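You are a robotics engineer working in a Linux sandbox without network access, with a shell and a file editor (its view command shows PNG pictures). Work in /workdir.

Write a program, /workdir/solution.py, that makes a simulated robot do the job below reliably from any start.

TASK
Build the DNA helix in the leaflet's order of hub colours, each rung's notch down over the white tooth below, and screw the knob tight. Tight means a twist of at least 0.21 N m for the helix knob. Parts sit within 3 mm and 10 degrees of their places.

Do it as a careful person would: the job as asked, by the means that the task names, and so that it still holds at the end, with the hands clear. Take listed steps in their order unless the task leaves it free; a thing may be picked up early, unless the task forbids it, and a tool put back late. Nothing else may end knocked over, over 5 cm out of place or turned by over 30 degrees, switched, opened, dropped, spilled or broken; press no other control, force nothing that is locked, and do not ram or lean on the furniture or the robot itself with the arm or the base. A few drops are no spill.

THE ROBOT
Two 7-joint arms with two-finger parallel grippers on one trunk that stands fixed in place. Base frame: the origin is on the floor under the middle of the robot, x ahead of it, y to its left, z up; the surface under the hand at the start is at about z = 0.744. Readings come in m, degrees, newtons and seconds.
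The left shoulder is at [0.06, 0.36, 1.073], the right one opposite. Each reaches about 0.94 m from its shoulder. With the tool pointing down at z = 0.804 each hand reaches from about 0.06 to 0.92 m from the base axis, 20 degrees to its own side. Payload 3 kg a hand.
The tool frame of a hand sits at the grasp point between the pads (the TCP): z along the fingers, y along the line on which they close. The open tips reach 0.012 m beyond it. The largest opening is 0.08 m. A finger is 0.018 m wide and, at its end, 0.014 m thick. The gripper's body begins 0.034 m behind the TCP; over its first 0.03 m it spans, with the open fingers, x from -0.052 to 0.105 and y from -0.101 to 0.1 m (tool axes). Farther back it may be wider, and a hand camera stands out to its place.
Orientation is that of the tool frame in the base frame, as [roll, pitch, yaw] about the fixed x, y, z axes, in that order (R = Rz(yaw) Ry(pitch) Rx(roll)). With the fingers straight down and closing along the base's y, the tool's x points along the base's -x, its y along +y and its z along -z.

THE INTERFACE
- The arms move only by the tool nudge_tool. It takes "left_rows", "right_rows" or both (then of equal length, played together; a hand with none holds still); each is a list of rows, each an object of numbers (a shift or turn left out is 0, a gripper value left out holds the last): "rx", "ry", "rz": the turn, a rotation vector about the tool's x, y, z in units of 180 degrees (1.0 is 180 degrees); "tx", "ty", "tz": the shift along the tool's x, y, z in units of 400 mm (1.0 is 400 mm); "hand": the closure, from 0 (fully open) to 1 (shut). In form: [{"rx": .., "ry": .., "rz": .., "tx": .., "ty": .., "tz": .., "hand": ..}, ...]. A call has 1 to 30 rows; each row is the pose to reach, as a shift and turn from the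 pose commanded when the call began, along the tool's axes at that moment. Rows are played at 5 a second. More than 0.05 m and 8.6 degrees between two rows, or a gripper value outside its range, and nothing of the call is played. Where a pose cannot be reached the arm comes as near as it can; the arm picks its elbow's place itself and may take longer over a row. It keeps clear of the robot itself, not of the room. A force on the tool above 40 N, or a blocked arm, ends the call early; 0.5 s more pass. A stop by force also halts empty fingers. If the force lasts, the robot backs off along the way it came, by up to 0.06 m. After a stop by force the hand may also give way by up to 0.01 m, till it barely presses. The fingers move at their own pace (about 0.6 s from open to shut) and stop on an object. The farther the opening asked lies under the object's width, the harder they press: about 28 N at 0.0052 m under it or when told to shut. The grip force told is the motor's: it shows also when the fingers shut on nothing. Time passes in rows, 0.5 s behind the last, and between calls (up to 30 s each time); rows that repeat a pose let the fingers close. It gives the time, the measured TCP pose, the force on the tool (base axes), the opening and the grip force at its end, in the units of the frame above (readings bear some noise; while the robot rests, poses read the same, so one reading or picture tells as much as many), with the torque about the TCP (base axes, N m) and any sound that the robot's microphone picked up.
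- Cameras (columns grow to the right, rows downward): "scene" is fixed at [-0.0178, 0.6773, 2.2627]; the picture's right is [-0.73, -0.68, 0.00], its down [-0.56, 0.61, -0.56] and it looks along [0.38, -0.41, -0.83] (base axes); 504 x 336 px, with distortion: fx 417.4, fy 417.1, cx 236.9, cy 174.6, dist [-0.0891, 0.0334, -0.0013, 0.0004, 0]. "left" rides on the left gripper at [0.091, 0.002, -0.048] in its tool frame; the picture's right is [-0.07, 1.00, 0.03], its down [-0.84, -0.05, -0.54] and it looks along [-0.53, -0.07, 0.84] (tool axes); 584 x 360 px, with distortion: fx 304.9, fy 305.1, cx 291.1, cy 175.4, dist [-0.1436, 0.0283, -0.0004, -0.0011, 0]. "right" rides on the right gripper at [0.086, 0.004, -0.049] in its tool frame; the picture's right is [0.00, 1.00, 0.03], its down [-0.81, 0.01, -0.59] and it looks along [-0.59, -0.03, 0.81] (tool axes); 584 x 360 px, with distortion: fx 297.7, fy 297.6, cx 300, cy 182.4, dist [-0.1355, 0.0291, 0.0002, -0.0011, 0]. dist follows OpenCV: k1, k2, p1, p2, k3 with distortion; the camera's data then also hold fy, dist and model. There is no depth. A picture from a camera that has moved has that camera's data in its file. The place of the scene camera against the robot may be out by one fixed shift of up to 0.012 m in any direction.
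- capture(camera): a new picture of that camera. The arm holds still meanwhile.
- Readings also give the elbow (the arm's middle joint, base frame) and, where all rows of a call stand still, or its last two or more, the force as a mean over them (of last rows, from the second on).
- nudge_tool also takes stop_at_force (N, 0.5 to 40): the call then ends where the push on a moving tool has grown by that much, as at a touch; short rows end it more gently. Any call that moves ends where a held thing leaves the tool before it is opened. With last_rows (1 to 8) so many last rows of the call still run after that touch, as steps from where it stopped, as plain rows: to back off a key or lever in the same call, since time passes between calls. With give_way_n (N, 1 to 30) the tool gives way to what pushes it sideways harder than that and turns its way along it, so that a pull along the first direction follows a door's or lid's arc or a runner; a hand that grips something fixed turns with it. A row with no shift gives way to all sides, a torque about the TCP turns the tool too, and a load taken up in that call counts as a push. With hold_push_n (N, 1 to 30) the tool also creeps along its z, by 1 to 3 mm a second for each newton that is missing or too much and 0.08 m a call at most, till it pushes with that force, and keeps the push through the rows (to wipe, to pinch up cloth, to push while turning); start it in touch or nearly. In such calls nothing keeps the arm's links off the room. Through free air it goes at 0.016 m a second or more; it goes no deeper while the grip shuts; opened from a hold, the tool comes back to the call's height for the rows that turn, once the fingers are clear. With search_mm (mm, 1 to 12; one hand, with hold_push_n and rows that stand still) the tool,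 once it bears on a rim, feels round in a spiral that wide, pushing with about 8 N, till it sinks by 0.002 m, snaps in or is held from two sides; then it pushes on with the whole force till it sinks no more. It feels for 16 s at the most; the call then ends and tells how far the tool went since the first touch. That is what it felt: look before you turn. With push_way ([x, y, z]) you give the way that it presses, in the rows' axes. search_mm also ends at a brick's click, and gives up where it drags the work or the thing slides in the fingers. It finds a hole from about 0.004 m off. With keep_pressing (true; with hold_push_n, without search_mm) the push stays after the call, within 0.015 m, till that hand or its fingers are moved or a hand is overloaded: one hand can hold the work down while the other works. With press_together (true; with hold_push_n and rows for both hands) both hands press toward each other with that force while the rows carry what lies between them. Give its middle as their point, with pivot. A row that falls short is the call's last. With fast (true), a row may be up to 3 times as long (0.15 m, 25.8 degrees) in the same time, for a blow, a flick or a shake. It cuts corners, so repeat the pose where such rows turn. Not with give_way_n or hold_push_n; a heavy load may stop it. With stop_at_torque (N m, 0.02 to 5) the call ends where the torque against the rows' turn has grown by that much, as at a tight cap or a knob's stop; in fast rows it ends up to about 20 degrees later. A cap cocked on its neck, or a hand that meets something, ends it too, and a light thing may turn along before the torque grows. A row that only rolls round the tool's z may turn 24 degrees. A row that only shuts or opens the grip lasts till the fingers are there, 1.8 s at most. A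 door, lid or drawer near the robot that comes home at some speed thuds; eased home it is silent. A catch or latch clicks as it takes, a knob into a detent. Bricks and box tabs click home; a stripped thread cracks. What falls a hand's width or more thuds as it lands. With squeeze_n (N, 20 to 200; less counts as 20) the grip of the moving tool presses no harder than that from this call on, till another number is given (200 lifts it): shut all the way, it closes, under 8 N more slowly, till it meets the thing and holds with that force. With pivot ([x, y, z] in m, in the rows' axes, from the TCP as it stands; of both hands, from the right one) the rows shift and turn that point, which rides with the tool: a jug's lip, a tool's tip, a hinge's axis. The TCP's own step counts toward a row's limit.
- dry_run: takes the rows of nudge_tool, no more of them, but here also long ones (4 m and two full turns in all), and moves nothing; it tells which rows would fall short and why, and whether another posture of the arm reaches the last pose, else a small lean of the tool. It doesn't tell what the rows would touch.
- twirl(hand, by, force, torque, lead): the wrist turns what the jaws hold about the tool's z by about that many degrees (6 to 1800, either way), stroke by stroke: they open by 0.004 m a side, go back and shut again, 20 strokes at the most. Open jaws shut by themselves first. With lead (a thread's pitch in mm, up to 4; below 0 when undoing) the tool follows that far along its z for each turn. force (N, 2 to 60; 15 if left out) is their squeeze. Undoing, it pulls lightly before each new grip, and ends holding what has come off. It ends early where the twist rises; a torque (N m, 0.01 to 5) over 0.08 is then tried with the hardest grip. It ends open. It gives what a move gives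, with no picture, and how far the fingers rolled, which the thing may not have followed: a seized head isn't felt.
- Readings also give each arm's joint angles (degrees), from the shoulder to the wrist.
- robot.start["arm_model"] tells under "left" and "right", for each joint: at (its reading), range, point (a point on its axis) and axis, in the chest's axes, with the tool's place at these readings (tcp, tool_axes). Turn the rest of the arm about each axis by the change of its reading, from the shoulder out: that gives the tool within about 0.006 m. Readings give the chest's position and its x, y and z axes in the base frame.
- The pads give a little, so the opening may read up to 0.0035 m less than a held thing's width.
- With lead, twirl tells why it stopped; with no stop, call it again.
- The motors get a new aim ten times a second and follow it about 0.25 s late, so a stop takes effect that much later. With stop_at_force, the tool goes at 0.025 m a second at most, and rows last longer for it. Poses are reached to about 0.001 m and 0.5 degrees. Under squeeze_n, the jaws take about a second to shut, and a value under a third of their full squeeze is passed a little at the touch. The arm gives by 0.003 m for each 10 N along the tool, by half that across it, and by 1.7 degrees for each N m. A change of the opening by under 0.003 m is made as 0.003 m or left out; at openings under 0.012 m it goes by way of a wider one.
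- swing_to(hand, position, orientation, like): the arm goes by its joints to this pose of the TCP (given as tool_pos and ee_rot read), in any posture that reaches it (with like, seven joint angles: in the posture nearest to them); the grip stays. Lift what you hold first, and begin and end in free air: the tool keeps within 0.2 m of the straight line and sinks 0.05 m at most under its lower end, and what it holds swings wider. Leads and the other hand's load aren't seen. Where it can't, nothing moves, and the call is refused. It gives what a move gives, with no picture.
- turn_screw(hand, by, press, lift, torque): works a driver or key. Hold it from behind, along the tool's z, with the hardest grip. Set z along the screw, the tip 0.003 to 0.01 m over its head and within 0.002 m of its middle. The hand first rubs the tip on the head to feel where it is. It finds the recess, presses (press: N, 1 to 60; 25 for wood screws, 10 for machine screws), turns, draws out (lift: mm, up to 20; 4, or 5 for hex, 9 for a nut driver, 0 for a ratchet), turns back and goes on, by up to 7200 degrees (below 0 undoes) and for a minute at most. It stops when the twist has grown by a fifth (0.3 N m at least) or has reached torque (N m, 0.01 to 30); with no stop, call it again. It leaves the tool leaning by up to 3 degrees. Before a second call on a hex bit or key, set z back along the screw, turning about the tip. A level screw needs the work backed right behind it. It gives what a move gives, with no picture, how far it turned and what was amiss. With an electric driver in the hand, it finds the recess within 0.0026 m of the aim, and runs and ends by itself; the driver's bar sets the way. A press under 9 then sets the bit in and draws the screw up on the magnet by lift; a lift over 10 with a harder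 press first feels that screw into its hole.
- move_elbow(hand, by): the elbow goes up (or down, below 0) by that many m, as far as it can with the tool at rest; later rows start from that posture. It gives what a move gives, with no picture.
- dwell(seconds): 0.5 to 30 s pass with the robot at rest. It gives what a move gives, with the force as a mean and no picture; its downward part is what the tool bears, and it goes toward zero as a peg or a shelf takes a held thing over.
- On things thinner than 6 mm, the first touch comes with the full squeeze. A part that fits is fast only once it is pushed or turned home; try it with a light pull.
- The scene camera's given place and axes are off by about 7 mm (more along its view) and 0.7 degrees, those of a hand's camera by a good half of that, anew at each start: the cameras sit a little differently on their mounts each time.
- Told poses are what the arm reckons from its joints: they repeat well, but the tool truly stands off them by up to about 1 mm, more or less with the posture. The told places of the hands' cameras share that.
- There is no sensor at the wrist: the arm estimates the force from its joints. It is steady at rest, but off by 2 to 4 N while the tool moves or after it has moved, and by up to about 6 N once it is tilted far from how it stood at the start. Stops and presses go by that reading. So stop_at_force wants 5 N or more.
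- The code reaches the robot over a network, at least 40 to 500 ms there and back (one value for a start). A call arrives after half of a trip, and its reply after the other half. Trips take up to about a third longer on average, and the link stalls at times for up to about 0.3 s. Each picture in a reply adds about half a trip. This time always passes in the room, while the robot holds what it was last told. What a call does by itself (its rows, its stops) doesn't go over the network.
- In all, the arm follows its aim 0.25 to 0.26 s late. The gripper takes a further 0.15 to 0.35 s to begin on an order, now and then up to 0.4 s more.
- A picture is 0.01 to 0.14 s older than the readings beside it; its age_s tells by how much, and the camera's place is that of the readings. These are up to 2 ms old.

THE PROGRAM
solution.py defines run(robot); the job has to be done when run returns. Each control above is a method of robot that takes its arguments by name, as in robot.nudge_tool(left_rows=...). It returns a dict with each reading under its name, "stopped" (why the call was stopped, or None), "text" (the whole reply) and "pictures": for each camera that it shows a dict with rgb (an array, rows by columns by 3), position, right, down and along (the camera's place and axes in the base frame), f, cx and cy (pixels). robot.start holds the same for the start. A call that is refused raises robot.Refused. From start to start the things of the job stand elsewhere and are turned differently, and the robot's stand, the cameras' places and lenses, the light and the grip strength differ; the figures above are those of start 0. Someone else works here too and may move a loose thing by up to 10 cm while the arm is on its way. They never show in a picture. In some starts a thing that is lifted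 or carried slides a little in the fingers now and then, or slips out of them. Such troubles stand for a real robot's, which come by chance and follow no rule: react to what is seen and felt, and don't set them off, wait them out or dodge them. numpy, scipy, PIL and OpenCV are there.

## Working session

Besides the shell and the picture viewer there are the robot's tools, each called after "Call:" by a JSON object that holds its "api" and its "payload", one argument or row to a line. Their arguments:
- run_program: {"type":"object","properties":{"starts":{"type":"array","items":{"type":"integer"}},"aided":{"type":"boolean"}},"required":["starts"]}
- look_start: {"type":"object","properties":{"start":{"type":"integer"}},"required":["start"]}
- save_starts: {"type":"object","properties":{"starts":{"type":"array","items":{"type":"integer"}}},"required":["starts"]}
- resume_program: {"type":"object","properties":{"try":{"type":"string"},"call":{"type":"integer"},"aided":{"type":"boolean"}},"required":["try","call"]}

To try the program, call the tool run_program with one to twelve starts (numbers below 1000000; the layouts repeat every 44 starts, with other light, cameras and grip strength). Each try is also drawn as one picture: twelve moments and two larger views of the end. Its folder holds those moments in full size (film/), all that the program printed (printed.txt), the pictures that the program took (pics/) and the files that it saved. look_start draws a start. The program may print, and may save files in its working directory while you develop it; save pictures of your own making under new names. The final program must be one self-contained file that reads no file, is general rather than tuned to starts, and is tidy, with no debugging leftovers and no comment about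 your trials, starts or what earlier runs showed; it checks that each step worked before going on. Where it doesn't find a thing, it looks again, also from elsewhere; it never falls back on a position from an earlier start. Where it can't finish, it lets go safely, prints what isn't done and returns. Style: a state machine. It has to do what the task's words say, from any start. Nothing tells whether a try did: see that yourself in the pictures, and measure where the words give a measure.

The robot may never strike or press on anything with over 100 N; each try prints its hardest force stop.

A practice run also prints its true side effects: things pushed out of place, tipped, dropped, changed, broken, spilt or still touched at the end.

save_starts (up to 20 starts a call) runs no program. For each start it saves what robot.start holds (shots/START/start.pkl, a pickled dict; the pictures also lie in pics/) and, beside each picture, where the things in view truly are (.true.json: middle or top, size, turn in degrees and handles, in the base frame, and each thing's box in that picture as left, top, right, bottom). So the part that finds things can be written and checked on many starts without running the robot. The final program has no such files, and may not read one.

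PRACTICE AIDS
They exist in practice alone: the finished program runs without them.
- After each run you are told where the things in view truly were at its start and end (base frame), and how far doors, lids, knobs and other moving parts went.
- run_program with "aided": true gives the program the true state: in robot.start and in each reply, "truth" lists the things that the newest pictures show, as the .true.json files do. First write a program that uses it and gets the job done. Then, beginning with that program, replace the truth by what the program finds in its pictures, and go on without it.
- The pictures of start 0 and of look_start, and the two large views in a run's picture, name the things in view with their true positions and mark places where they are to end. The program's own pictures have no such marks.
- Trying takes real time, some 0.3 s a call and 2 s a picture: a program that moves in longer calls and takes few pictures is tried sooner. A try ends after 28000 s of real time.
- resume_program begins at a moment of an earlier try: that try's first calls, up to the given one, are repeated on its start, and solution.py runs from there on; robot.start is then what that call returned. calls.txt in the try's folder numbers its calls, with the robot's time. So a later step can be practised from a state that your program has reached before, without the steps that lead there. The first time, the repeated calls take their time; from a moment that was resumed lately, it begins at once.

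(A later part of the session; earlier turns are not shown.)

```bash
cd /workdir && ls && wc -l src/*.py dev.py && cat mk.sh && cat src/p1_geometry.py
```

```text
__pycache__
base.py
dev.py
e1.py
lp.sh
mk.sh
mont.py
pics
runs
shots
solution.py
src
start0
summ.py
tmp
tools.py
up.py
vt.py
  132 src/p1_geometry.py
  517 src/p2_vision.py
  392 src/p3_motion.py
  572 src/p4_job.py
   90 dev.py
 1703 total
#!/bin/bash
# mk.sh [dev] : builds solution.py
cd /workdir; cat src/p1_*.py src/p2_*.py src/p3_*.py src/p4_*.py > solution.py
if [ "$1" = dev ]; then cat dev.py >> solution.py; [ -n "$2" ] && cat "$2" >> solution.py; fi
python -m py_compile solution.py && wc -l solution.py
"""Builds the DNA helix in the leaflet's order and screws the knob tight.

Each rung is fetched from its tray and laid on the bare table, taken again by one bar with
the hand leaning away from the hub (so that the hand passes the rod), lined up over the rod
while the other hand's camera watches, and led all the way down on to the tooth below.
Lengths are in metres, angles in degrees, and places in the base frame unless told otherwise.
"""
from collections import Counter, namedtuple
from dataclasses import dataclass, field, replace
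from enum import Enum, auto
from functools import cached_property, lru_cache
from heapq import heappop, heappush
from itertools import count, product

import cv2
import numpy as np
from scipy.ndimage import gaussian_filter1d, maximum_filter1d
from scipy.optimize import least_squares
from scipy.spatial.transform import Rotation

# ---------------------------------------------------------------------------- the kit
# A rung's own frame: origin under the hub, the bar of the hub's colour along -x, the notch
# along -y. The stand's frame is that of the lowest rung, at the height of the table.
RUNG_COUNT = 10
TWIST, NOTCH = 36.0, -90.0
HUB_RADIUS, HUB_HEIGHT, HOLE_RADIUS = 0.016, 0.015, 0.0045
BAR_END, BAR_HALF, BAR_LOW, BAR_HIGH = 0.049, 0.0056, 0.002, 0.0116
RUNG_HALF, CAP_ORBIT, CAP_HALF = 0.058, 0.053, 0.0165
TOOTH_ORBIT, TOOTH_HEIGHT = 0.012, 0.004
BASE_RADIUS, BASE_HEIGHT, COLLAR_TOP = 0.0648, 0.0145, 0.026
ROD_RADIUS, ROD_TOP = 0.004, 0.191
KNOB_RADIUS, KNOB_STEM, KNOB_HEIGHT = 0.016, 0.007, 0.021
TRAY_HALF, TRAY_FLOOR, TRAY_RIM, TRAY_WALL = (0.155, 0.1125), 0.004, 0.016, 0.003
SHEET_WIDTH, SHEET_LEAN = 0.42, 28.0
HEADER_HEIGHT, HEADER_END, LETTER_SIZE = 0.2545, 0.18, 0.00784
PARTNER = {"red": "green", "green": "red", "blue": "yellow", "yellow": "blue"}
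HUE = {"red": 33.0, "yellow": 78.0, "green": 160.0, "blue": 251.0}
TRAY_HUE = 72.0

# ---------------------------------------------------------------------------- geometry
UP = np.array([0.0, 0.0, 1.0])
FINGERS_DOWN = np.diag([-1.0, 1.0, -1.0])


def wrap(angle):
    return (angle + 180.0) % 360.0 - 180.0


def unit(vector):
    return vector / np.linalg.norm(vector)


def heading(angle):
    """The level unit vector(s) at this bearing."""
    angle = np.radians(angle)
    return np.stack([np.cos(angle), np.sin(angle), np.zeros_like(angle)], axis=-1)


def bearing(vector):
    return np.degrees(np.arctan2(vector[1], vector[0]))


def gap(a, b):
    """The level distance between two points."""
    return float(np.hypot(a[0] - b[0], a[1] - b[1]))


def turned(yaw=0.0, pitch=0.0, roll=0.0):
    """Rz(yaw) Ry(pitch) Rx(roll)."""
    angles = np.radians([yaw, pitch, roll])
    (cz, cy, cx), (sz, sy, sx) = np.cos(angles), np.sin(angles)
    return np.array([[cz * cy, cz * sy * sx - sz * cx, cz * sy * cx + sz * sx],
                     [sz * cy, sz * sy * sx + cz * cx, sz * sy * cx - cz * sx],
                     [-sy, cy * sx, cy * cx]])


class Frame(namedtuple("Frame", "R p")):
    """A rigid placement: axes as the columns of R, origin p."""

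    def __call__(self, points):
        return np.asarray(points) @ self.R.T + self.p

    def __matmul__(self, inner):
        return Frame(self.R @ inner.R, self(inner.p))

    def inverse(self):
        return Frame(self.R.T, -self.R.T @ self.p)


def placed(p, yaw=0.0, pitch=0.0, roll=0.0):
    return Frame(turned(yaw, pitch, roll), np.asarray(p, float))


@dataclass(eq=False)
class Thing:
    """Something that stands upright: p is the middle of its underside."""
    p: np.ndarray
    yaw: float = 0.0
    colour: str = ""

    @property
    def frame(self):
        return placed(self.p, self.yaw)


@dataclass(frozen=True, eq=False)
class Pose:
    """A place of the TCP. At yaw 0 the hand's camera looks along +x; a positive tilt swings
    the fingers forward, which brings the camera down. Yaw counts on past a half turn."""
    p: np.ndarray
    yaw: float
    tilt: float = 0.0
    roll: float = 0.0

    @cached_property
    def frame(self):
        return Frame(turned(self.yaw, -self.tilt, self.roll) @ FINGERS_DOWN, self.p)

    def shifted(self, shift):
        return replace(self, p=self.p + shift)

    def at_height(self, z):
        return self.shifted(UP * (z - self.p[2]))

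    def towards(self, goal, step, turn):
        """Evenly spaced poses up to the goal, no more than step and turn apart."""
        swing = np.array([goal.yaw - self.yaw, goal.tilt - self.tilt, goal.roll - self.roll])
        shift = goal.p - self.p
        steps = int(np.ceil(max(np.linalg.norm(shift) / step, np.linalg.norm(swing) / turn, 1)))
        start = np.array([self.yaw, self.tilt, self.roll])
        return [Pose(self.p + shift * share, *(start + swing * share))
                for share in np.arange(1, steps + 1) / steps]
```

```bash
cd /workdir && cat src/p3_motion.py
```

```text
# ---------------------------------------------------------------------------- the room
class Trouble(Exception):
    """A step did not work."""


def cloud(xs, ys, zs, pad):
    return [(*point, pad) for point in product(xs, ys, zs)]


@lru_cache
def hand_cloud(opening):
    """Points of the hand in the tool's frame, each with the room that it wants around it.
    Only the first TIP_POINTS may come near the floor."""
    def fingers(xs, depths, zs, pad):
        return cloud(xs, np.outer((-1, 1), opening / 2 + np.array(depths)).ravel(), zs, pad)

    return np.array(
        fingers(np.linspace(-0.009, 0.009, 5), np.linspace(0, 0.014, 4), (0.012, 0.006, 0), 0.001)
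        + fingers((-0.009, 0, 0.009), (0, 0.009, 0.018), (-0.008, -0.016), 0.002)
        + fingers((-0.01, 0.01), (0, 0.013, 0.026), (-0.028,), 0.004)
        + cloud((-0.022, 0, 0.022), np.linspace(-0.09, 0.09, 11), (-0.044, -0.07, -0.1), 0.012)
        + cloud((-0.046,), (-0.01, 0.01), (-0.05, -0.075), 0.008)
        + cloud((0.079,), (-0.016, -0.005, 0.005, 0.016), (-0.034,), 0.004)
        + cloud((0.092,), (-0.016, -0.005, 0.005, 0.016), (-0.047,), 0.004)
        + cloud((0.105,), (-0.016, -0.005, 0.005, 0.016), (-0.06,), 0.004)
        + [(0.075, 0, -0.07, 0.018), (0.05, 0, -0.09, 0.018),
           (0, 0, -0.14, 0.06), (0, 0, -0.21, 0.075)])


TIP_POINTS = 120
RUNG_CLOUD = np.array(cloud(np.linspace(-0.05, 0.05, 7), (-0.011, 0.011), (0.008,), 0.008))
KNOB_CLOUD = np.array([(0.0, 0.0, 0.012, 0.016)])
Solid = namedtuple("Solid", "frame half rounding")


def post(foot, radius, height):
    return Solid(placed(foot), (radius, radius, height), radius)


def rung_solids(rung):
    frame = rung.frame
    return [post(rung.p, HUB_RADIUS, HUB_HEIGHT + TOOTH_HEIGHT),
            Solid(frame, (CAP_ORBIT, 0.006, 0.012), 0.0),
            *(Solid(frame @ placed((side * CAP_ORBIT, 0.0, 0.0)), (0.005, CAP_HALF, 0.015), 0.003)
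              for side in (-1, 1))]


def tray_solids(tray):
    long, wide = TRAY_HALF
    walls = [((side * (long - TRAY_WALL / 2), 0.0, 0.0), (TRAY_WALL / 2, wide, TRAY_RIM))
             for side in (-1, 1)]
    walls += [((0.0, side * (wide - TRAY_WALL / 2), 0.0), (long, TRAY_WALL / 2, TRAY_RIM))
              for side in (-1, 1)]
    return [Solid(tray.frame @ placed(middle), half, 0.0) for middle, half in walls]


class Obstacles:
    """Boxes with rounded upright edges, over a floor."""

    def __init__(self, solids, floor):
        self.floor = floor
        self.axes = np.array([solid.frame.R for solid in solids])
        self.middles = np.array([solid.frame.p for solid in solids])
        self.halves = np.array([solid.half for solid in solids])
        self.roundings = np.array([solid.rounding for solid in solids])

    def distance(self, points):
        """From each point to the nearest box."""
        middle = points.mean(axis=0)
        spans = np.linalg.norm(self.halves, axis=1) + np.linalg.norm(points - middle, axis=1).max()
        near = np.linalg.norm(self.middles - middle, axis=1) < spans + 0.1
        rounding = self.roundings[near, None]
        out = np.abs((points - self.middles[near, None]) @ self.axes[near]) - self.halves[near, None]
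        x, y, z = out[..., 0] + rounding, out[..., 1] + rounding, out[..., 2]
        level = np.hypot(np.maximum(x, 0), np.maximum(y, 0)) - rounding
        return np.hypot(np.maximum(level, 0), np.maximum(z, 0)).min(axis=0, initial=0.1)

    def clearance(self, pose, opening, load=None):
        """The room that the hand and its load (a cloud in the tool's frame) have to spare."""
        hand = hand_cloud(round(opening, 3))
        spots = hand if load is None else np.vstack([hand, load])
        points = pose.frame(spots[:, :3])
        over_floor = (points[:, 2] - self.floor - spots[:, 3])[TIP_POINTS:len(hand)]
        return min(np.min(self.distance(points) - spots[:, 3]), over_floor.min())


@dataclass
class Room:
    """What is known of the table and the things on it."""
    table: float = 0.744
    stand: Thing = None
    sheet: Frame = None
    knob: Thing = None
    trays: list = field(default_factory=list)
    rungs: list = field(default_factory=list)
    stack: list = field(default_factory=list)

    def ground(self, p):
        """The point of the table or of a tray's floor under p."""
        inside = any(np.all(np.abs(tray.frame.inverse()(p)[:2]) < TRAY_HALF) for tray in self.trays)
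        return np.array([p[0], p[1], self.table + TRAY_FLOOR * inside])

    def seat(self, level):
        """The point on the rod's axis where the rung of this level rests."""
        return self.stand.p + UP * (COLLAR_TOP + HUB_HEIGHT * level)

    def is_free(self, p, margin):
        """Whether p lies off the stand and this far from the middle lines of the known rungs."""
        spines = [rung.frame(np.linspace((-0.04, 0, 0), (0.04, 0, 0), 9)) for rung in self.rungs]
        return (gap(p, self.stand.p) > BASE_RADIUS
                and all(gap(p, point) > margin for spine in spines for point in spine))

    def add(self, thing):
        if thing.colour:
            self.rungs.append(thing)
        else:
            self.knob = thing

    def remove(self, thing):
        if thing.colour:
            self.rungs.remove(thing)
        else:
            self.knob = None

    def screens(self):
        """What stands up from the table and may hide, or be mistaken for, a loose thing."""
        parts = []
        if self.sheet:
            sheet = block((0.0,), np.linspace(-0.5, 0.5, 9) * SHEET_WIDTH, np.linspace(-0.28, 0.01, 7))
            parts += moved([sheet], self.sheet @ placed(np.zeros(3), 0.0, SHEET_LEAN))
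        if self.stack:
            top = self.seat(len(self.stack))[2] - self.table
            parts += moved([drum(RUNG_HALF, COLLAR_TOP, top)], self.stand.frame)
        return parts

    def obstacles(self, without=None):
        """All that the hands must keep off, but for one thing."""
        if self.stand is None:
            everything = Solid(placed((0.8, 0.0, self.table)), (0.4, 1.0, 0.28), 0.0)
            return Obstacles([everything], self.table)
        # Until the leaflet is found, all the room behind the stand counts as taken.
        sheet = self.sheet or placed(self.stand.p + (0.2, 0.0, HEADER_HEIGHT))
        width = SHEET_WIDTH / 2 + 0.015 if self.sheet else 0.6
        slope = sheet @ placed(np.zeros(3), 0.0, SHEET_LEAN) @ placed((0.094, 0.0, -0.175))
        solids = [Solid(slope, (0.1, width, 0.2), 0.0),
                  Solid(sheet @ placed((0.33, 0.0, 0.0)), (0.3, 1.5, 1.5), 0.0),
                  post(self.stand.p, BASE_RADIUS + 0.002, 0.017)]
        if without is not self.stand:
            solids += [post(self.stand.p, HUB_RADIUS, COLLAR_TOP + TOOTH_HEIGHT),
                       post(self.stand.p, 0.012, ROD_TOP + 0.003)]
        if without is not self.stand and self.stack:
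            solids.append(post(self.stand.p, RUNG_HALF + 0.003,
                               self.seat(len(self.stack))[2] - self.table))
        if self.knob not in (None, without):
            solids.append(post(self.knob.p, KNOB_RADIUS + 0.001, KNOB_HEIGHT))
        solids += [solid for rung in self.rungs if rung is not without
                   for solid in rung_solids(rung)]
        solids += [solid for tray in self.trays for solid in tray_solids(tray)]
        return Obstacles(solids, self.table + 0.002)


# ---------------------------------------------------------------------------- grips
@dataclass(frozen=True, eq=False)
class Grip:
    """A way to hold a thing: the TCP's pose in the thing's frame, how wide the fingers come
    down, what the opening reads once they hold, and how much it is disliked."""
    local: Pose
    opening: float
    width: float
    cost: float = 0.0

    def on(self, thing):
        return Pose(thing.frame(self.local.p), thing.yaw + self.local.yaw, self.local.tilt)

    def load(self, thing):
        """The held thing's cloud in the tool's frame."""
        spots = RUNG_CLOUD if thing.colour else KNOB_CLOUD
        return np.column_stack([self.local.frame.inverse()(spots[:, :3]), spots[:, 3]])


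def pinch(spot, yaw, tilt, tips=0.0013):
    """The pose that has the fingers' lowest corners this high and their ends around the spot."""
    sine, cosine = np.sin(np.radians(tilt)), np.cos(np.radians(tilt))
    height = tips + 0.012 * cosine + 0.009 * abs(sine)
    return Pose(spot - heading(yaw) * 0.0095 * sine + UP * height, yaw, tilt)


# The rod passes the hand only if it holds a bar and leans well away from the hub.
THREADING_GRIPS = [Grip(pinch(-0.0312 * heading(yaw), yaw, 27.0), 0.026, 0.0114)
                   for yaw in (0.0, 180.0)]
SCREWING_GRIPS = [Grip(pinch(np.zeros(3), yaw, 0.0, 0.0065), 0.05, 0.031)
                  for yaw in np.arange(0.0, 360.0, 20.0)]
TILTS = (0.0, 8.0, 14.0, 20.0, 27.0, -15.0, -27.0)


@lru_cache
def carrying_grips(is_rung):
    """Grips that will do to bring a thing to a better place, the best liked first."""
    grips = []
    if not is_rung:
        for yaw, tilt, tips, opening in product(np.arange(0.0, 360.0, 15.0), TILTS,
                                                (0.0055, 0.0142), (0.05, 0.041)):
            cost = abs(tilt) / 30 + (opening < 0.05) / 2 + (tips > 0.01) * (1 + abs(tilt) / 10)
            grips.append(Grip(pinch(np.zeros(3), yaw, tilt, tips), opening, 0.031, cost))
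        return sorted(grips, key=lambda grip: grip.cost)
    for side, yaw, tilt in product((-1, 1), (0.0, 180.0), TILTS):
        lean = abs(tilt) / 60
        grips += [Grip(pinch(side * 0.0312 * heading(0.0), yaw, tilt), opening, 0.0114, cost + lean)
                  for opening, cost in ((0.028, 0.0), (0.021, 0.3), (0.018, 0.7))]
        grips += [Grip(pinch(np.zeros(3), yaw + side * skew, tilt), 0.042, 0.031, 2.0 + lean)
                  for skew in (12.0, 28.0)]
        for end, (opening, cost) in product((1, -1), ((0.024, 1.0), (0.018, 1.4))):
            # A cap rises towards its anticlockwise end, which is the easier one to hold.
            spot = side * np.array([CAP_ORBIT - 0.0005, end * 0.018, 0.0])
            grips.append(Grip(pinch(spot, yaw + 90.0, tilt), opening, 0.008,
                              cost + lean + (end < 0) * (1.2 + 6 * lean)))
    return sorted(grips, key=lambda grip: grip.cost)


# ---------------------------------------------------------------------------- the arms
OPEN = 0.08


class Arm:
    """One arm with its hand and camera. The readings are shared with the other arm."""

    def __init__(self, robot, readings, side):
        self.robot, self.readings, self.side = robot, readings, side
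        self.sign = 1 if side == "left" else -1
        self.shoulder = np.array([0.06, 0.36 * self.sign, readings["chest position"][2]])
        self.aim = Pose(np.zeros(3), 0.0)
        self.resume()
        self.opening = OPEN
        self.held = self.grip = None
        picture = robot.capture(camera=side)["pictures"][side]
        self.mount = self.tool().inverse() @ told_frame(picture)
        self.cast = colour_cast(picture)
        self.fix = placed(np.zeros(3))

    def reading(self, name):
        return np.array(self.readings[f"{self.side}_{name}"], float)

    def call(self, control, **arguments):
        """Runs a control, keeps its readings, and tells why it stopped, if it did."""
        try:
            reply = getattr(self.robot, control)(**arguments)
        except self.robot.Refused as refusal:
            raise Trouble(f"the {self.side} arm refused {control}: {refusal}") from refusal
        self.readings.update(reply)
        return reply["stopped"]

    def tool(self):
        return placed(self.reading("tool_pos"), *self.reading("ee_rot")[::-1])

    def resume(self):
        """Takes the measured pose as the commanded one."""
        tool = self.tool()
        yaw, pitch, roll = Rotation.from_matrix(tool.R @ FINGERS_DOWN).as_euler("ZYX", degrees=True)
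        self.aim = Pose(tool.p, self.aim.yaw + wrap(yaw - self.aim.yaw), -pitch, roll)

    def miss(self, pose):
        """How far the tool is off this pose, a degree counting as 1.5 mm."""
        error = pose.frame.inverse() @ self.tool()
        return max(np.linalg.norm(error.p),
                   0.0015 * np.degrees(Rotation.from_matrix(error.R).magnitude()))

    # ---- reach
    def wrist(self, pose):
        along = pose.frame.R[:, 2]
        flange = pose.p - 0.207 * along
        inward = self.shoulder - flange
        return flange + 0.088 * unit(inward - along * (inward @ along))

    def twist(self, pose):
        """How far the last joint is from the middle of its travel."""
        return pose.yaw - bearing(pose.p - self.shoulder) + 45.0 * self.sign

    def spare_reach(self, pose):
        stretch = np.linalg.norm(self.wrist(pose) - self.shoulder)
        return min(0.717 - stretch, stretch - 0.25)

    def reaches(self, pose, spare=0.0):
        return abs(self.twist(pose)) < 135.0 and self.spare_reach(pose) >= spare

    def unwound(self, pose):
        """The same pose with its yaw counted so that the last joint can follow."""
        twist = self.twist(pose)
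        return replace(pose, yaw=pose.yaw + wrap(twist) - twist)

    def bulk(self, pose):
        """Middles and radii of balls that cover the hand and the forearm."""
        balls = np.array([(0, -0.06, -0.07, 0.055), (0, 0, -0.07, 0.06), (0, 0.06, -0.07, 0.055),
                          (0, -0.035, -0.01, 0.035), (0, 0.035, -0.01, 0.035),
                          (0.085, 0, -0.055, 0.035), (0, 0, -0.14, 0.06), (0, 0, -0.22, 0.07)])
        wrist = self.wrist(pose)
        way = unit(wrist - self.shoulder)
        stretch = min(np.linalg.norm(wrist - self.shoulder), 0.719)
        along = (stretch ** 2 + 0.327 ** 2 - 0.393 ** 2) / (2 * stretch)
        rise = np.sqrt(max(0.327 ** 2 - along ** 2, 0.0))
        elbow = self.shoulder + way * along + unit(UP - way * way[2]) * rise
        return (np.vstack([pose.frame(balls[:, :3]), np.linspace(wrist, elbow, 5)]),
                np.append(balls[:, 3], np.full(5, 0.08)))

    def apart(self, pose, other, other_pose=None):
        """The gap between this arm at that pose and the other arm."""
        mine, my_radii = self.bulk(pose)
        theirs, their_radii = other.bulk(other_pose or other.aim)
        return np.min(np.linalg.norm(mine[:, None] - theirs, axis=2) - my_radii[:, None] - their_radii)

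    # ---- moving
    def play(self, poses, closure=None, **options):
        """Plays poses as rows, and tells why the robot stopped, if it did."""
        for first in range(0, len(poses), 30):
            rows = []
            for pose in poses[first:first + 30]:
                step = self.aim.frame.inverse() @ pose.frame
                turn = Rotation.from_matrix(step.R).as_rotvec() / np.pi
                rows.append(dict(zip(("tx", "ty", "tz", "rx", "ry", "rz"),
                                     map(float, (*step.p / 0.4, *turn)))))
                if closure is not None:
                    rows[-1]["hand"] = closure
            stopped = self.call("nudge_tool", **{f"{self.side}_rows": rows}, **options)
            self.aim = poses[first + len(rows) - 1]
            if stopped:
                self.resume()
                return stopped
        return None

    def move(self, *goals, step=0.04, within=0.004):
        """Goes through free air by way of these poses, and makes sure that it arrives."""
        for _ in range(3):
            poses = [self.aim]
            for goal in goals:
                poses += poses[-1].towards(goal, step, 7.5)
            stopped = self.play(poses[1:] + poses[-1:])
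            if stopped:
                raise Trouble(f"the {self.side} arm was stopped: {stopped}")
            if self.miss(goals[-1]) > within:
                self.play([self.aim] * 2)
            if self.miss(goals[-1]) <= within:
                return
            self.resume()
            goals = goals[-1:]
        if self.miss(goals[-1]) > within + 0.002:
            raise Trouble(f"the {self.side} arm does not get to {goals[-1].p.round(3)}")

    def feel_to(self, goal, step=0.003, force=8.0):
        """Creeps to the goal. False if something is in the way. The force reading wanders, so
        a stop counts only if the hand gets no farther when it tries again."""
        for _ in range(6):
            before = self.aim.p
            if not self.play(self.aim.towards(goal, step, 1.5) + [goal], stop_at_force=force):
                return True
            if np.linalg.norm(self.aim.p - before) < 0.002:
                break
            step = min(step, 0.001)
        return False

    def spread(self, opening):
        """Sets the fingers to this opening; 0 grips. Returns what the opening then reads."""
        self.opening = opening
        self.play([self.aim], closure=1.0 - opening / OPEN)
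        self.play([self.aim], closure=1.0 - opening / OPEN)
        return float(self.reading("opening"))

    def holds(self):
        return self.held is not None and abs(self.reading("opening") - self.grip.width) < 0.0035

    def load(self):
        return None if self.held is None else self.grip.load(self.held)

    # ---- seeing
    def facing(self, target, distance, yaw, tilt):
        """The pose from which the camera has the target a little short of its picture's middle."""
        axes = Pose(np.zeros(3), yaw, tilt).frame.R
        sight = axes @ self.mount.R @ unit(np.array([0.0, -0.05, 1.0]))
        return self.unwound(Pose(target - sight * distance - axes @ self.mount.p, yaw, tilt))

    def snap(self):
        """A picture, with the fingers' places in it."""
        self.play([self.aim])
        picture = self.robot.capture(camera=self.side)["pictures"][self.side]
        return picture, moved(finger_parts(float(self.reading("opening")), 0.006), self.tool())

    def develop(self, shot, screens=()):
        picture, fingers = shot
        return View(picture, told_frame(picture) @ self.fix, self.cast, [*fingers, *screens])

    def view(self, screens=()):
        return self.develop(self.snap(), screens)
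```

```bash
cd /workdir && sed -n 1,330p src/p4_job.py
```

```text
# ---------------------------------------------------------------------------- moving about
class Crew:
    """The two arms in the room: routes, viewpoints, picking up and putting down."""

    def __init__(self, robot):
        readings = dict(robot.start)
        self.arms = [Arm(robot, readings, side) for side in ("left", "right")]
        self.room = Room()

    def other(self, arm):
        return self.arms[arm is self.arms[0]]

    def nearest_first(self, p):
        return sorted(self.arms, key=lambda arm: gap(arm.shoulder, p))

    def forward(self):
        """The bearing from the table's front edge to its back."""
        return bearing(self.room.sheet.R[:, 0]) if self.room.sheet else 0.0

    def bare_spots(self):
        """Places on the table in front of the stand, the freest first."""
        front = placed(self.room.stand.p, self.forward())
        spots = [front((-depth, side, 0.0)) for depth in (0.17, 0.2, 0.23)
                 for side in np.arange(-0.2, 0.21, 0.05)]
        obstacles = self.room.obstacles()

        def merit(spot):
            room = obstacles.distance(np.array([spot, spot + UP * 0.01])).min()
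            farthest = max(gap(spot, arm.shoulder) for arm in self.arms)
            return 4 * room - gap(spot, front.p) - 3 * max(farthest - 0.68, 0.0)

        return sorted(spots, key=merit, reverse=True)

    def route(self, arm, goal):
        """The cheapest free way to the goal by way of a few raised poses; None if there is none.
        With a load, height costs more."""
        obstacles, start, load = self.room.obstacles(), arm.aim, arm.load()
        ends = min(obstacles.clearance(pose, arm.opening, load) for pose in (start, goal))
        wanted = min(0.015, ends - 0.001)
        apart = min(0.04, arm.apart(start, self.other(arm)) - 0.002)
        front = self.room.stand.p - heading(self.forward()) * 0.22 if self.room.stand else goal.p
        vias = [start, goal, Pose(front, (start.yaw + goal.yaw) / 2, (start.tilt + goal.tilt) / 2)]
        vias += [pose.shifted(unit(arm.shoulder - pose.p) * 0.12) for pose in (start, goal)]
        nodes = [goal] + [via.at_height(self.room.table + height) for via in vias
                          for height in (0.07, 0.14, 0.25, 0.33)]

        def passable(pose):
            return (arm.reaches(pose, -0.004) and arm.apart(pose, self.other(arm)) >= apart
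                    and obstacles.clearance(pose, arm.opening, load) >= wanted)

        queue, done, serial = [(0.0, 0, 0.0, [start])], set(), count(1)
        while queue:
            _, _, cost, path = heappop(queue)
            here = path[-1]
            if here in done or len(path) > 1 and not all(map(passable, path[-2].towards(here, 0.015, 7))):
                continue
            if here is goal:
                return path[1:]
            done.add(here)
            for node in nodes:
                height = (here.p[2] + node.p[2]) / 2 - self.room.table
                more = cost + 0.02 + np.linalg.norm(node.p - here.p) * (1 + 10 * height * arm.holds())
                heappush(queue, (more + np.linalg.norm(goal.p - node.p), next(serial), more,
                                 path + [node]))
        return None

    def travel(self, arm, goal, within=0.004):
        other = self.other(arm)
        if other.held is None and arm.held is None and arm.apart(goal, other) < 0.08:
            self.park(other)
        path = self.route(arm, goal)
        if path is None and other.held is None:
            self.park(other)
            path = self.route(arm, goal)
        if path is None:
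            raise Trouble(f"no free way for the {arm.side} hand")
        arm.move(*path, step=0.04 if arm.held is None else 0.025, within=within)

    def park(self, arm):
        goal = Pose(np.array([0.33, 0.45 * arm.sign, self.room.table + 0.33]), 0.0)
        if arm.miss(goal) > 0.02:
            path = self.route(arm, goal)
            if path is None:
                raise Trouble(f"no free way back for the {arm.side} hand")
            arm.move(*path, within=0.01)

    def vantages(self, arm, target, stances):
        """Yields those of the stances (distance, yaw, tilt) that the arm can take, as poses
        from which nothing stands before the target."""
        obstacles = self.room.obstacles()
        for distance, yaw, tilt in stances:
            pose = arm.facing(target, distance, yaw, tilt)
            eye = pose.frame(arm.mount.p)
            sight = np.linspace(eye, target + unit(eye - target) * 0.09, 25)
            if (arm.reaches(pose, 0.01) and abs(eye[1] - self.room.stand.p[1]) < 0.52
                    and obstacles.clearance(pose, OPEN) > 0.02
                    and obstacles.distance(sight).min() > 0.004):
                yield pose

    def look(self, arm, target, distances, turn=0.0, tilts=(0.0, 12.0, 25.0)):
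        """Takes the camera to a good place, looking about this far round from straight out
        of the shoulder, and returns its shot; None if there is no such place."""
        yaw = bearing(target - arm.shoulder) + turn
        stances = [(distance, yaw + more, tilt) for more in (0, -20, 20) for distance in distances
                   for tilt in tilts]
        pose = next(self.vantages(arm, target, stances), None)
        if pose is None:
            return None
        self.travel(arm, pose)
        self.open_hand(arm)
        return arm.snap()

    def open_hand(self, arm):
        if arm.opening != OPEN:
            arm.spread(OPEN)

    def can_grip(self, arm, grip, thing, obstacles):
        """Whether the hand can come straight down to this grip, and go up again."""
        pose = arm.unwound(grip.on(thing))
        return (arm.reaches(pose, 0.002)
                and all(obstacles.clearance(pose.shifted(UP * rise), grip.opening) > 0.0013
                        for rise in (0.0, 0.012, 0.025, ABOVE)))

    def pick_up(self, arm, grip, thing):
        """Grips the thing and lifts it. False if it is no longer where it was seen."""
        pose = arm.unwound(grip.on(thing))
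        arm.spread(grip.opening)
        self.travel(arm, pose.shifted(UP * ABOVE), within=0.001)
        if thing.colour:
            fit = fit_rung(arm.view(), thing.colour, thing.frame, flat_spread(0.003, 3.0))
            if fit.seen > 60 and (fit.support < 0.3 or gap(fit.frame.p, thing.p) > 0.005):
                return False
        arm.move(pose.shifted(UP * 0.026), within=0.001)
        if arm.feel_to(pose) or arm.aim.p[2] - pose.p[2] < 0.0025:
            arm.spread(0.0)
            arm.held, arm.grip = thing, grip
        if not arm.holds():
            self.let_go(arm, grip.opening)
            return False
        self.room.remove(thing)
        arm.move(arm.aim.shifted(UP * ABOVE), step=0.012)
        self.check_hold(arm)
        return True

    def check_hold(self, arm):
        if not arm.holds():
            raise Trouble(f"the {arm.side} hand lost its load")

    def let_go(self, arm, opening):
        arm.spread(opening)
        arm.held = arm.grip = None
        arm.move(arm.aim.shifted(UP * ABOVE), step=0.012)

    def can_lay(self, arm, grip, thing, obstacles):
        pose = arm.unwound(grip.on(thing))
        return (self.can_grip(arm, grip, thing, obstacles)
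                and obstacles.clearance(pose, grip.opening, grip.load(thing)) > 0.012)

    def put_down(self, arm, target):
        """Lays the held thing down as the target says."""
        pose = arm.unwound(arm.grip.on(target))
        self.travel(arm, pose.shifted(UP * ABOVE))
        self.check_hold(arm)
        arm.move(pose.shifted(UP * 0.015), step=0.012)
        arm.feel_to(pose, step=0.0015, force=6.0)
        self.let_go(arm, arm.grip.opening)
        self.room.add(target)


# ---------------------------------------------------------------------------- the job
class State(Enum):
    SURVEY = auto()
    CALIBRATE = auto()
    READ = auto()
    MEASURE_STAND = auto()
    FETCH = auto()
    ALIGN = auto()
    THREAD = auto()
    CHECK_RUNG = auto()
    SET_KNOB = auto()
    TIGHTEN = auto()
    FINAL_CHECK = auto()
    RECOVER = auto()
    DONE = auto()
    GIVE_UP = auto()


class Job(Crew):
    """One method for each state; each returns the next state."""

    def __init__(self, robot):
        super().__init__(robot)
        self.calibrated = self.stand_measured = self.tight = False
        self.order = None
        self.placer = None
        self.setbacks = 0

    def run(self):
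        state = State.SURVEY
        while state not in (State.DONE, State.GIVE_UP):
            try:
                state = getattr(self, state.name.lower())()
            except Trouble as trouble:
                print(f"{state.name}: {trouble}")
                self.setbacks += 1
                state = State.RECOVER if self.setbacks <= 2 else State.GIVE_UP
        if state is State.GIVE_UP:
            self.give_up()

    # ---- looking round
    def survey(self):
        room, views = self.room, []
        for x, spread, yaw in ((0.6, 0.235, 0.0), (0.52, 0.15, 25.0), (0.66, 0.2, -20.0)):
            for arm in self.arms:
                for step, tilt in ((-0.04, -18.0), (0.04, -3.0)):
                    place = np.array([x + step, arm.sign * spread - 0.065, room.table + 0.375])
                    self.travel(arm, Pose(place, yaw * arm.sign, tilt))
                    self.open_hand(arm)
                    views.append((arm, arm.snap()))
            if self.take_stock(views):
                break
        if room.stand is None:
            raise Trouble("the stand is not to be seen")
        if not self.calibrated:
            return State.CALIBRATE
        if self.order is None:
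            return State.READ
        return State.FETCH if self.stand_measured else State.MEASURE_STAND

    def take_stock(self, shots):
        """Finds all things in these shots, and tells whether nothing is missing."""
        room = self.room
        patch = (np.array([0.65, -0.08, room.table]), 0.33, 0.66)
        stands = find_discs([arm.develop(shot) for arm, shot in shots], *patch, BASE_PARTS)
        if not stands:
            return False
        if room.stand is None or gap(stands[0], room.stand.p) > 0.005:
            room.stand, self.stand_measured = Thing(stands[0]), False
        views = [arm.develop(shot, room.screens()) for arm, shot in shots]
        room.trays = find_trays(views, *patch)
        sightings = [(np.linalg.norm(rung.p - view.frame.p), rung) for view in views
                     for rung in find_rungs(view, *patch, room.ground)]
        room.rungs, room.knob = [], None
        for _, rung in sorted(sightings, key=lambda sighting: sighting[0]):
            if room.is_free(rung.p, 0.028):
                room.rungs.append(rung)
        for place in find_discs(views, patch[0] + UP * TRAY_FLOOR / 2, *patch[1:], KNOB_PARTS):
            near = gap(place, room.stand.p) < 0.33 or any(gap(place, tray.p) < 0.27 for tray in room.trays)
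            if room.knob is None and near and room.is_free(place, 0.025):
                room.knob = Thing(room.ground(place))
        if not self.calibrated:
            return len(room.rungs) >= RUNG_COUNT - 2 and len(room.trays) == 2
        return (len(room.rungs) + len(room.stack) == RUNG_COUNT and len(room.trays) == 2
                and room.knob is not None)

    def calibrate(self):
        """Feels the table's height, and finds how the cameras sit from views of the rungs."""
        room = self.room
        table = np.mean([self.feel_table(arm) for arm in self.arms])
        for thing in [room.stand, *room.trays, *room.rungs]:
            thing.p[2] += table - room.table
        room.table = table
        for arm in self.arms:
            nearest = sorted(room.rungs, key=lambda rung: gap(rung.p, arm.shoulder))[:3]
            middle = np.mean([rung.p for rung in nearest], axis=0)
            shots = [self.look(arm, middle, (distance, distance + 0.05, distance + 0.1),
                               turn * arm.sign, (tilt, tilt / 2))
                     for distance, turn, tilt in CALIBRATION_STANCES]
            for _ in range(2):
                views = [arm.develop(shot) for shot in shots if shot]
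                fix, miss = fit_mount(views, [find_rungs(view, middle, 0.16, 0.16, room.ground)
                                              for view in views])
                arm.fix = arm.fix @ fix
            if miss > 0.6:
                arm.fix = placed(np.zeros(3))
                raise Trouble(f"the {arm.side} camera's views do not agree")
        self.calibrated = True
        return State.SURVEY

    def feel_table(self, arm):
        spot = self.bare_spots()[0]
        pose = arm.unwound(Pose(spot + UP * 0.012, bearing(spot - arm.shoulder)))
        arm.spread(0.02)
        self.travel(arm, pose.shifted(UP * 0.04))
        for step in (0.002, 0.0006):
            if arm.feel_to(pose.shifted(-UP * 0.025), step, force=6.0):
                raise Trouble("the table is not to be felt")
            height = arm.tool().p[2] - 0.012
            arm.move(arm.aim.shifted(UP * 0.005))
        arm.move(pose.shifted(UP * 0.06))
        return height

    def read(self):
        room = self.room
        counts = Counter(rung.colour for rung in room.rungs)
        if counts.total() != RUNG_COUNT:
            raise Trouble(f"{counts.total()} rungs are to be seen")
        target = room.stand.p + (0.3, 0.0, HEADER_HEIGHT)
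        votes = Counter()
        for attempt, arm in enumerate(np.repeat(self.nearest_first(target), 5)):
            turn = (0, 8, -8, 16, -16)[attempt % 5] - bearing(target - arm.shoulder)
            nearest = 0.3 + 0.02 * (attempt % 3) if attempt else 0.42
            shot = self.look(arm, target, np.arange(nearest, 0.62, 0.025), turn + self.forward(),
                             (32.0, 26.0, 38.0))
            header = shot and find_header(arm.develop(shot), room.stand.p)
            if not header:
                continue
            target = header((0.0, -0.05, 0.0))
            reading = read_header(arm.develop(shot), header, counts)
            if reading:
                order, room.sheet = reading
                target = room.sheet((0.0, -0.05, 0.0))
                votes[order] += 1
                if 2 * votes[order] - votes.total() >= 2:
                    self.order = order
                    print("The leaflet's order:", ", ".join(order))
                    return State.SURVEY
        raise Trouble("the leaflet is not to be read")

    def measure_stand(self):
        """Finds the rod's place and the way that the topmost tooth points."""
        room, level = self.room, len(self.room.stack)
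        views = []
        for arm, turn in product(self.arms, (-45.0, 0.0, 45.0)):
            shot = self.look(arm, room.seat(level), (0.2, 0.23, 0.26, 0.3), turn, (10.0, 20.0, 0.0))
            if shot:
                views.append(arm.develop(shot))
        fit = fit_outline(views, BASE_PARTS + ROD_PARTS, room.stand.frame, flat_spread(0.004, 0.0))
```

```bash
cd /workdir && sed -n 331,760p src/p4_job.py
```

```text
        if fit.support < 0.3:
            raise Trouble("the stand is not where it was")
        room.stand.p = fit.frame.p
        if level == 0:
            yaw = find_tooth(views, room.stand.p)
        else:
            seat = room.seat(level - 1)
            yaws = [rung.yaw for view in views
                    for rung in find_rungs(view, seat, 0.02, 0.02, lambda _: seat)
                    if rung.colour == self.order[level - 1]]
            yaw = bearing(heading(np.array(yaws)).sum(axis=0)) - TWIST * (level - 1) if yaws else None
        if yaw is None:
            raise Trouble("the topmost tooth is not to be seen")
        room.stand.yaw, self.stand_measured = yaw, True
        return State.FETCH

    def look_closely(self, thing):
        """The thing as a close look finds it, with its neighbours and tray brought up to date."""
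        room, arm = self.room, self.nearest_first(thing.p)[0]
        views = []
        for turn in (0.0, 60.0 * arm.sign, -60.0 * arm.sign):
            shot = self.look(arm, thing.p, (0.2, 0.24, 0.28, 0.33), turn, (-8.0, 5.0, 18.0))
            if shot is None:
                continue
            views.append(arm.develop(shot, room.screens()))
            for tray in room.trays:
                fit = fit_outline(views, TRAY_PARTS, tray.frame, flat_spread(0.003, 1.0))
                if fit.seen > 60 and fit.support > 0.35:
                    tray.p, tray.yaw = fit.frame.p, upright(fit.frame).yaw
            seen = find_rungs(views[-1], thing.p, 0.13, 0.13, room.ground)
            room.rungs = seen + [old for old in room.rungs
                                 if all(gap(old.p, new.p) > 0.028 for new in seen)]
            if thing.colour:
                found = [rung for rung in seen
                         if rung.colour == thing.colour and gap(rung.p, thing.p) < 0.028]
            elif len(views) > 1:
                found = [Thing(room.ground(place))
                         for place in find_discs(views, thing.p, 0.01, 0.01, KNOB_PARTS)]
                room.knob = found[0] if found else thing
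            else:
                found = []
            if found and len(room.rungs) + len(room.stack) <= RUNG_COUNT:
                return found[0]
        raise Trouble(f"the {thing.colour or 'knob'} is not where it was")

    # ---- fetching
    def goal(self):
        """The next part as it is to sit on the stand."""
        level = len(self.room.stack)
        colour = self.order[level] if level < RUNG_COUNT else ""
        return Thing(self.room.seat(level), self.room.stand.yaw + TWIST * level, colour)

    def hover(self, arm, grip, goal):
        """The pose that has the goal's part just over the rod's tip."""
        rise = self.room.table + ROD_TOP + HOVER - goal.p[2]
        return arm.unwound(grip.on(goal)).shifted(UP * rise)

    def placings(self, goal):
        """The (arm, grip) pairs that can bring the goal's part down the rod, the best first."""
        obstacles = self.room.obstacles(without=self.room.stand)
        options = []
        for arm, grip in product(self.arms, THREADING_GRIPS if goal.colour else SCREWING_GRIPS):
            hover, seated = self.hover(arm, grip, goal), arm.unwound(grip.on(goal))
            poses = [seated, *seated.towards(hover, 0.04, 90.0)]
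            if all(arm.reaches(pose, 0.004) and obstacles.clearance(pose, grip.opening) > 0.003
                   for pose in poses):
                cost = abs(arm.twist(hover)) / 200 + 5 * max(0.06 - arm.spare_reach(seated), 0.0)
                if goal.colour:
                    cost += self.watch_post(arm, hover, seated)[0]
                options.append((cost, arm, grip))
        options.sort(key=lambda option: option[0])
        return [(arm, grip) for cost, arm, grip in options if cost < min(options[0][0] + 0.5, 10)]

    def watch_post(self, placer, hover, seated):
        """(cost, pose) for the other hand to see the held hub and the rod from the side."""
        watcher, hub = self.other(placer), self.room.stand.p + UP * (ROD_TOP + HOVER + 0.008)
        hand = hand_cloud(0.012)
        spots = hover.frame(hand[:, :3])

        def cost(stance):
            distance, yaw, tilt = stance
            return abs(abs(yaw - hover.yaw) - 90) / 60 + 5 * (distance - 0.28) + abs(tilt - 32) / 60

        for stance in sorted(product((0.28, 0.32, 0.37, 0.43),
                                     hover.yaw + np.outer((-1, 1), np.arange(45, 136, 15)).ravel(),
                                     (32.0, 42.0, 52.0)), key=cost):
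            pose = watcher.facing(hub - UP * 0.03, *stance)
            sight = np.linspace(pose.frame(watcher.mount.p), hub, 40)
            if (watcher.reaches(pose, 0.01)
                    and min(watcher.apart(pose, placer, held) for held in (hover, seated)) > 0.05
                    and np.min(np.linalg.norm(sight[:, None] - spots, axis=2) - hand[:, 3]) > 0.004
                    and next(self.vantages(watcher, hub - UP * 0.03, [stance]), None)):
                return cost(stance), pose
        return np.inf, None

    def plan_fetch(self, thing, placings):
        """(cost, arm, grip, where to lay it): with no place to lay it, it goes straight to the
        rod; else it is laid where the placing hand can take it. None if it is out of reach."""
        obstacles, emptied = self.room.obstacles(), self.room.obstacles(without=thing)
        for arm, grip in placings:
            if self.can_grip(arm, grip, thing, obstacles):
                return -1.0, arm, grip, None
        placer, last = placings[0]
        targets = [Thing(spot, bearing(spot - placer.shoulder) + turn - last.local.yaw, thing.colour)
                   for spot in self.bare_spots()[:6] for turn in (0, -25, 25, -50, 50)]
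        targets = [target for target in targets if self.can_lay(placer, last, target, emptied)]
        for grip, arm in product(carrying_grips(bool(thing.colour)), self.nearest_first(thing.p)):
            if self.can_grip(arm, grip, thing, obstacles):
                for target in targets:
                    if self.can_lay(arm, grip, target, emptied):
                        return grip.cost, arm, grip, target
        return None

    def fetch(self):
        room, goal = self.room, self.goal()
        placings = self.placings(goal)
        if not placings:
            raise Trouble("no hand can bring the part down the rod")
        things = [thing for thing in (*room.rungs, room.knob) if thing and thing.colour == goal.colour]
        if not things:
            raise Trouble(f"no {goal.colour or 'knob'} is to be seen")
        thing = min(things, key=lambda thing: (self.plan_fetch(thing, placings) or (np.inf,))[0])
        thing = self.look_closely(thing)
        plan = self.plan_fetch(thing, placings)
        if plan is None:
            raise Trouble(f"the {goal.colour or 'knob'} cannot be gripped")
        _, arm, grip, target = plan
        self.park(self.other(arm))
        if not self.pick_up(arm, grip, thing):
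            raise Trouble(f"the {goal.colour or 'knob'} did not come into the hand")
        if target:
            self.put_down(arm, target)
            return State.FETCH
        self.placer = arm
        return State.ALIGN if goal.colour else State.SET_KNOB

    # ---- threading a rung
    def sight_held(self, watcher):
        """The held rung as the watcher sees it, in the placer's own reckoning, with the level
        directions across the two lines of sight and the hub's offsets from the rod along them."""
        placer, room = self.placer, self.room
        expected = placer.tool() @ self.in_hand
        fingers = moved(finger_parts(placer.grip.width, 0.001), placer.tool())
        rung = moved(rung_parts(placer.held.colour), expected)
        low = room.seat(len(room.stack))[2] - room.table + 0.006
        shot = watcher.snap()
        side, off = rod_offset(watcher.develop(shot, fingers), room.stand.p, low)
        front, own_off = rod_offset(placer.view(rung), room.stand.p, low)
        if off is None or own_off is None:
            raise Trouble("the rod is not where it was")
        view = watcher.develop(shot)
        view.frame = Frame(view.frame.R, view.frame.p - side * off)
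        fit = fit_rung(view, placer.held.colour, expected, (0.004, 0.0002, 0.003, 0.3, 4.0, 0.3), fingers)
        if fit.support < 0.4:
            raise Trouble("the rung is not where it should be in the hand")
        hub = fit.frame.p - room.stand.p
        misses = (hub @ side, (expected.p - room.stand.p) @ front - own_off)
        return fit.frame, np.append(np.linalg.solve(np.array([side[:2], front[:2]]), misses), 0.0)

    def align(self):
        """Brings the hub over the rod, going by the other hand's camera and the hand's own."""
        placer, goal = self.placer, self.goal()
        watcher = self.other(placer)
        hover = self.hover(placer, placer.grip, goal)
        _, post = self.watch_post(placer, hover, hover.at_height(placer.grip.on(goal).p[2]))
        self.in_hand = placer.grip.local.frame.inverse()
        self.travel(placer, hover.shifted(UP * 0.02))
        placer.move(hover, step=0.01, within=0.001)
        self.check_hold(placer)
        self.travel(watcher, post)
        for _ in range(5):
            self.check_hold(placer)
            frame, miss = self.sight_held(watcher)
            self.in_hand = placer.tool().inverse() @ frame
            if np.linalg.norm(miss) < 0.0006:
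                return State.THREAD
            aim = placer.aim.shifted(-miss)
            placer.move(aim.shifted(UP * 0.006), aim, step=0.003, within=0.0015)
        raise Trouble("the hub does not come over the rod")

    def thread(self):
        """Leads the rung down the rod and on to the tooth, and lets go."""
        placer, goal = self.placer, self.goal()
        seated = placer.aim.at_height(placer.grip.on(goal).p[2])
        if not placer.feel_to(placer.aim.shifted(-UP * (HOVER + 0.008)), step=0.0012, force=6.0):
            raise Trouble("the hub met the rod's tip")
        if placer.aim.p[2] > seated.p[2] + 0.008:
            placer.feel_to(seated.shifted(UP * 0.008), step=0.005)
        placer.feel_to(seated, step=0.001, force=6.0)
        placer.spread(placer.grip.opening)
        placer.held = placer.grip = None
        placer.move(placer.aim.shifted(-placer.aim.frame.R[:, 2] * 0.075), step=0.012)
        return State.CHECK_RUNG

    def check_rung(self):
        room, goal, placer = self.room, self.goal(), self.placer
        self.open_hand(placer)
        fit = fit_rung(placer.view(), goal.colour, goal.frame, (0.001, 0.001, 0.003, 1.5, 1.5, 5.0),
                       moved([drum(ROD_RADIUS, goal.p[2] - room.table + HUB_HEIGHT, ROD_TOP)],
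                             room.stand.frame))
        room.stack.append(goal)
        return State.FETCH

    # ---- the knob
    def set_knob(self):
        placer, goal = self.placer, self.goal()
        hover = self.hover(placer, placer.grip, goal)
        self.travel(placer, hover.shifted(UP * 0.02))
        placer.move(hover, step=0.01, within=0.001)
        self.check_hold(placer)
        placer.feel_to(placer.aim.at_height(placer.grip.on(goal).p[2]), step=0.001, force=6.0)
        return State.TIGHTEN

    def tighten(self):
        placer = self.placer
        for _ in range(6):
            placer.call("twirl", hand=placer.side, by=720, lead=1.25, force=15, torque=0.3)
            placer.resume()
            if placer.readings["fingers rolled"] < 600:
                break
        self.let_go(placer, OPEN)
        return State.FINAL_CHECK

    def final_check(self):
        for arm in self.arms:
            self.park(arm)
        return State.DONE

    def recover(self):
        return State.GIVE_UP

    def give_up(self):
        print("Not done")


CALIBRATION_STANCES = ((0.28, -70, -20.0), (0.28, -35, 15.0), (0.2, 0, -25.0), (0.26, 0, 22.0),
                       (0.2, 10, 0.0), (0.24, 45, -15.0), (0.2, 85, 5.0), (0.24, 120, -10.0))
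ABOVE, HOVER = 0.05, 0.008


def run(robot):
    Job(robot).run()
```

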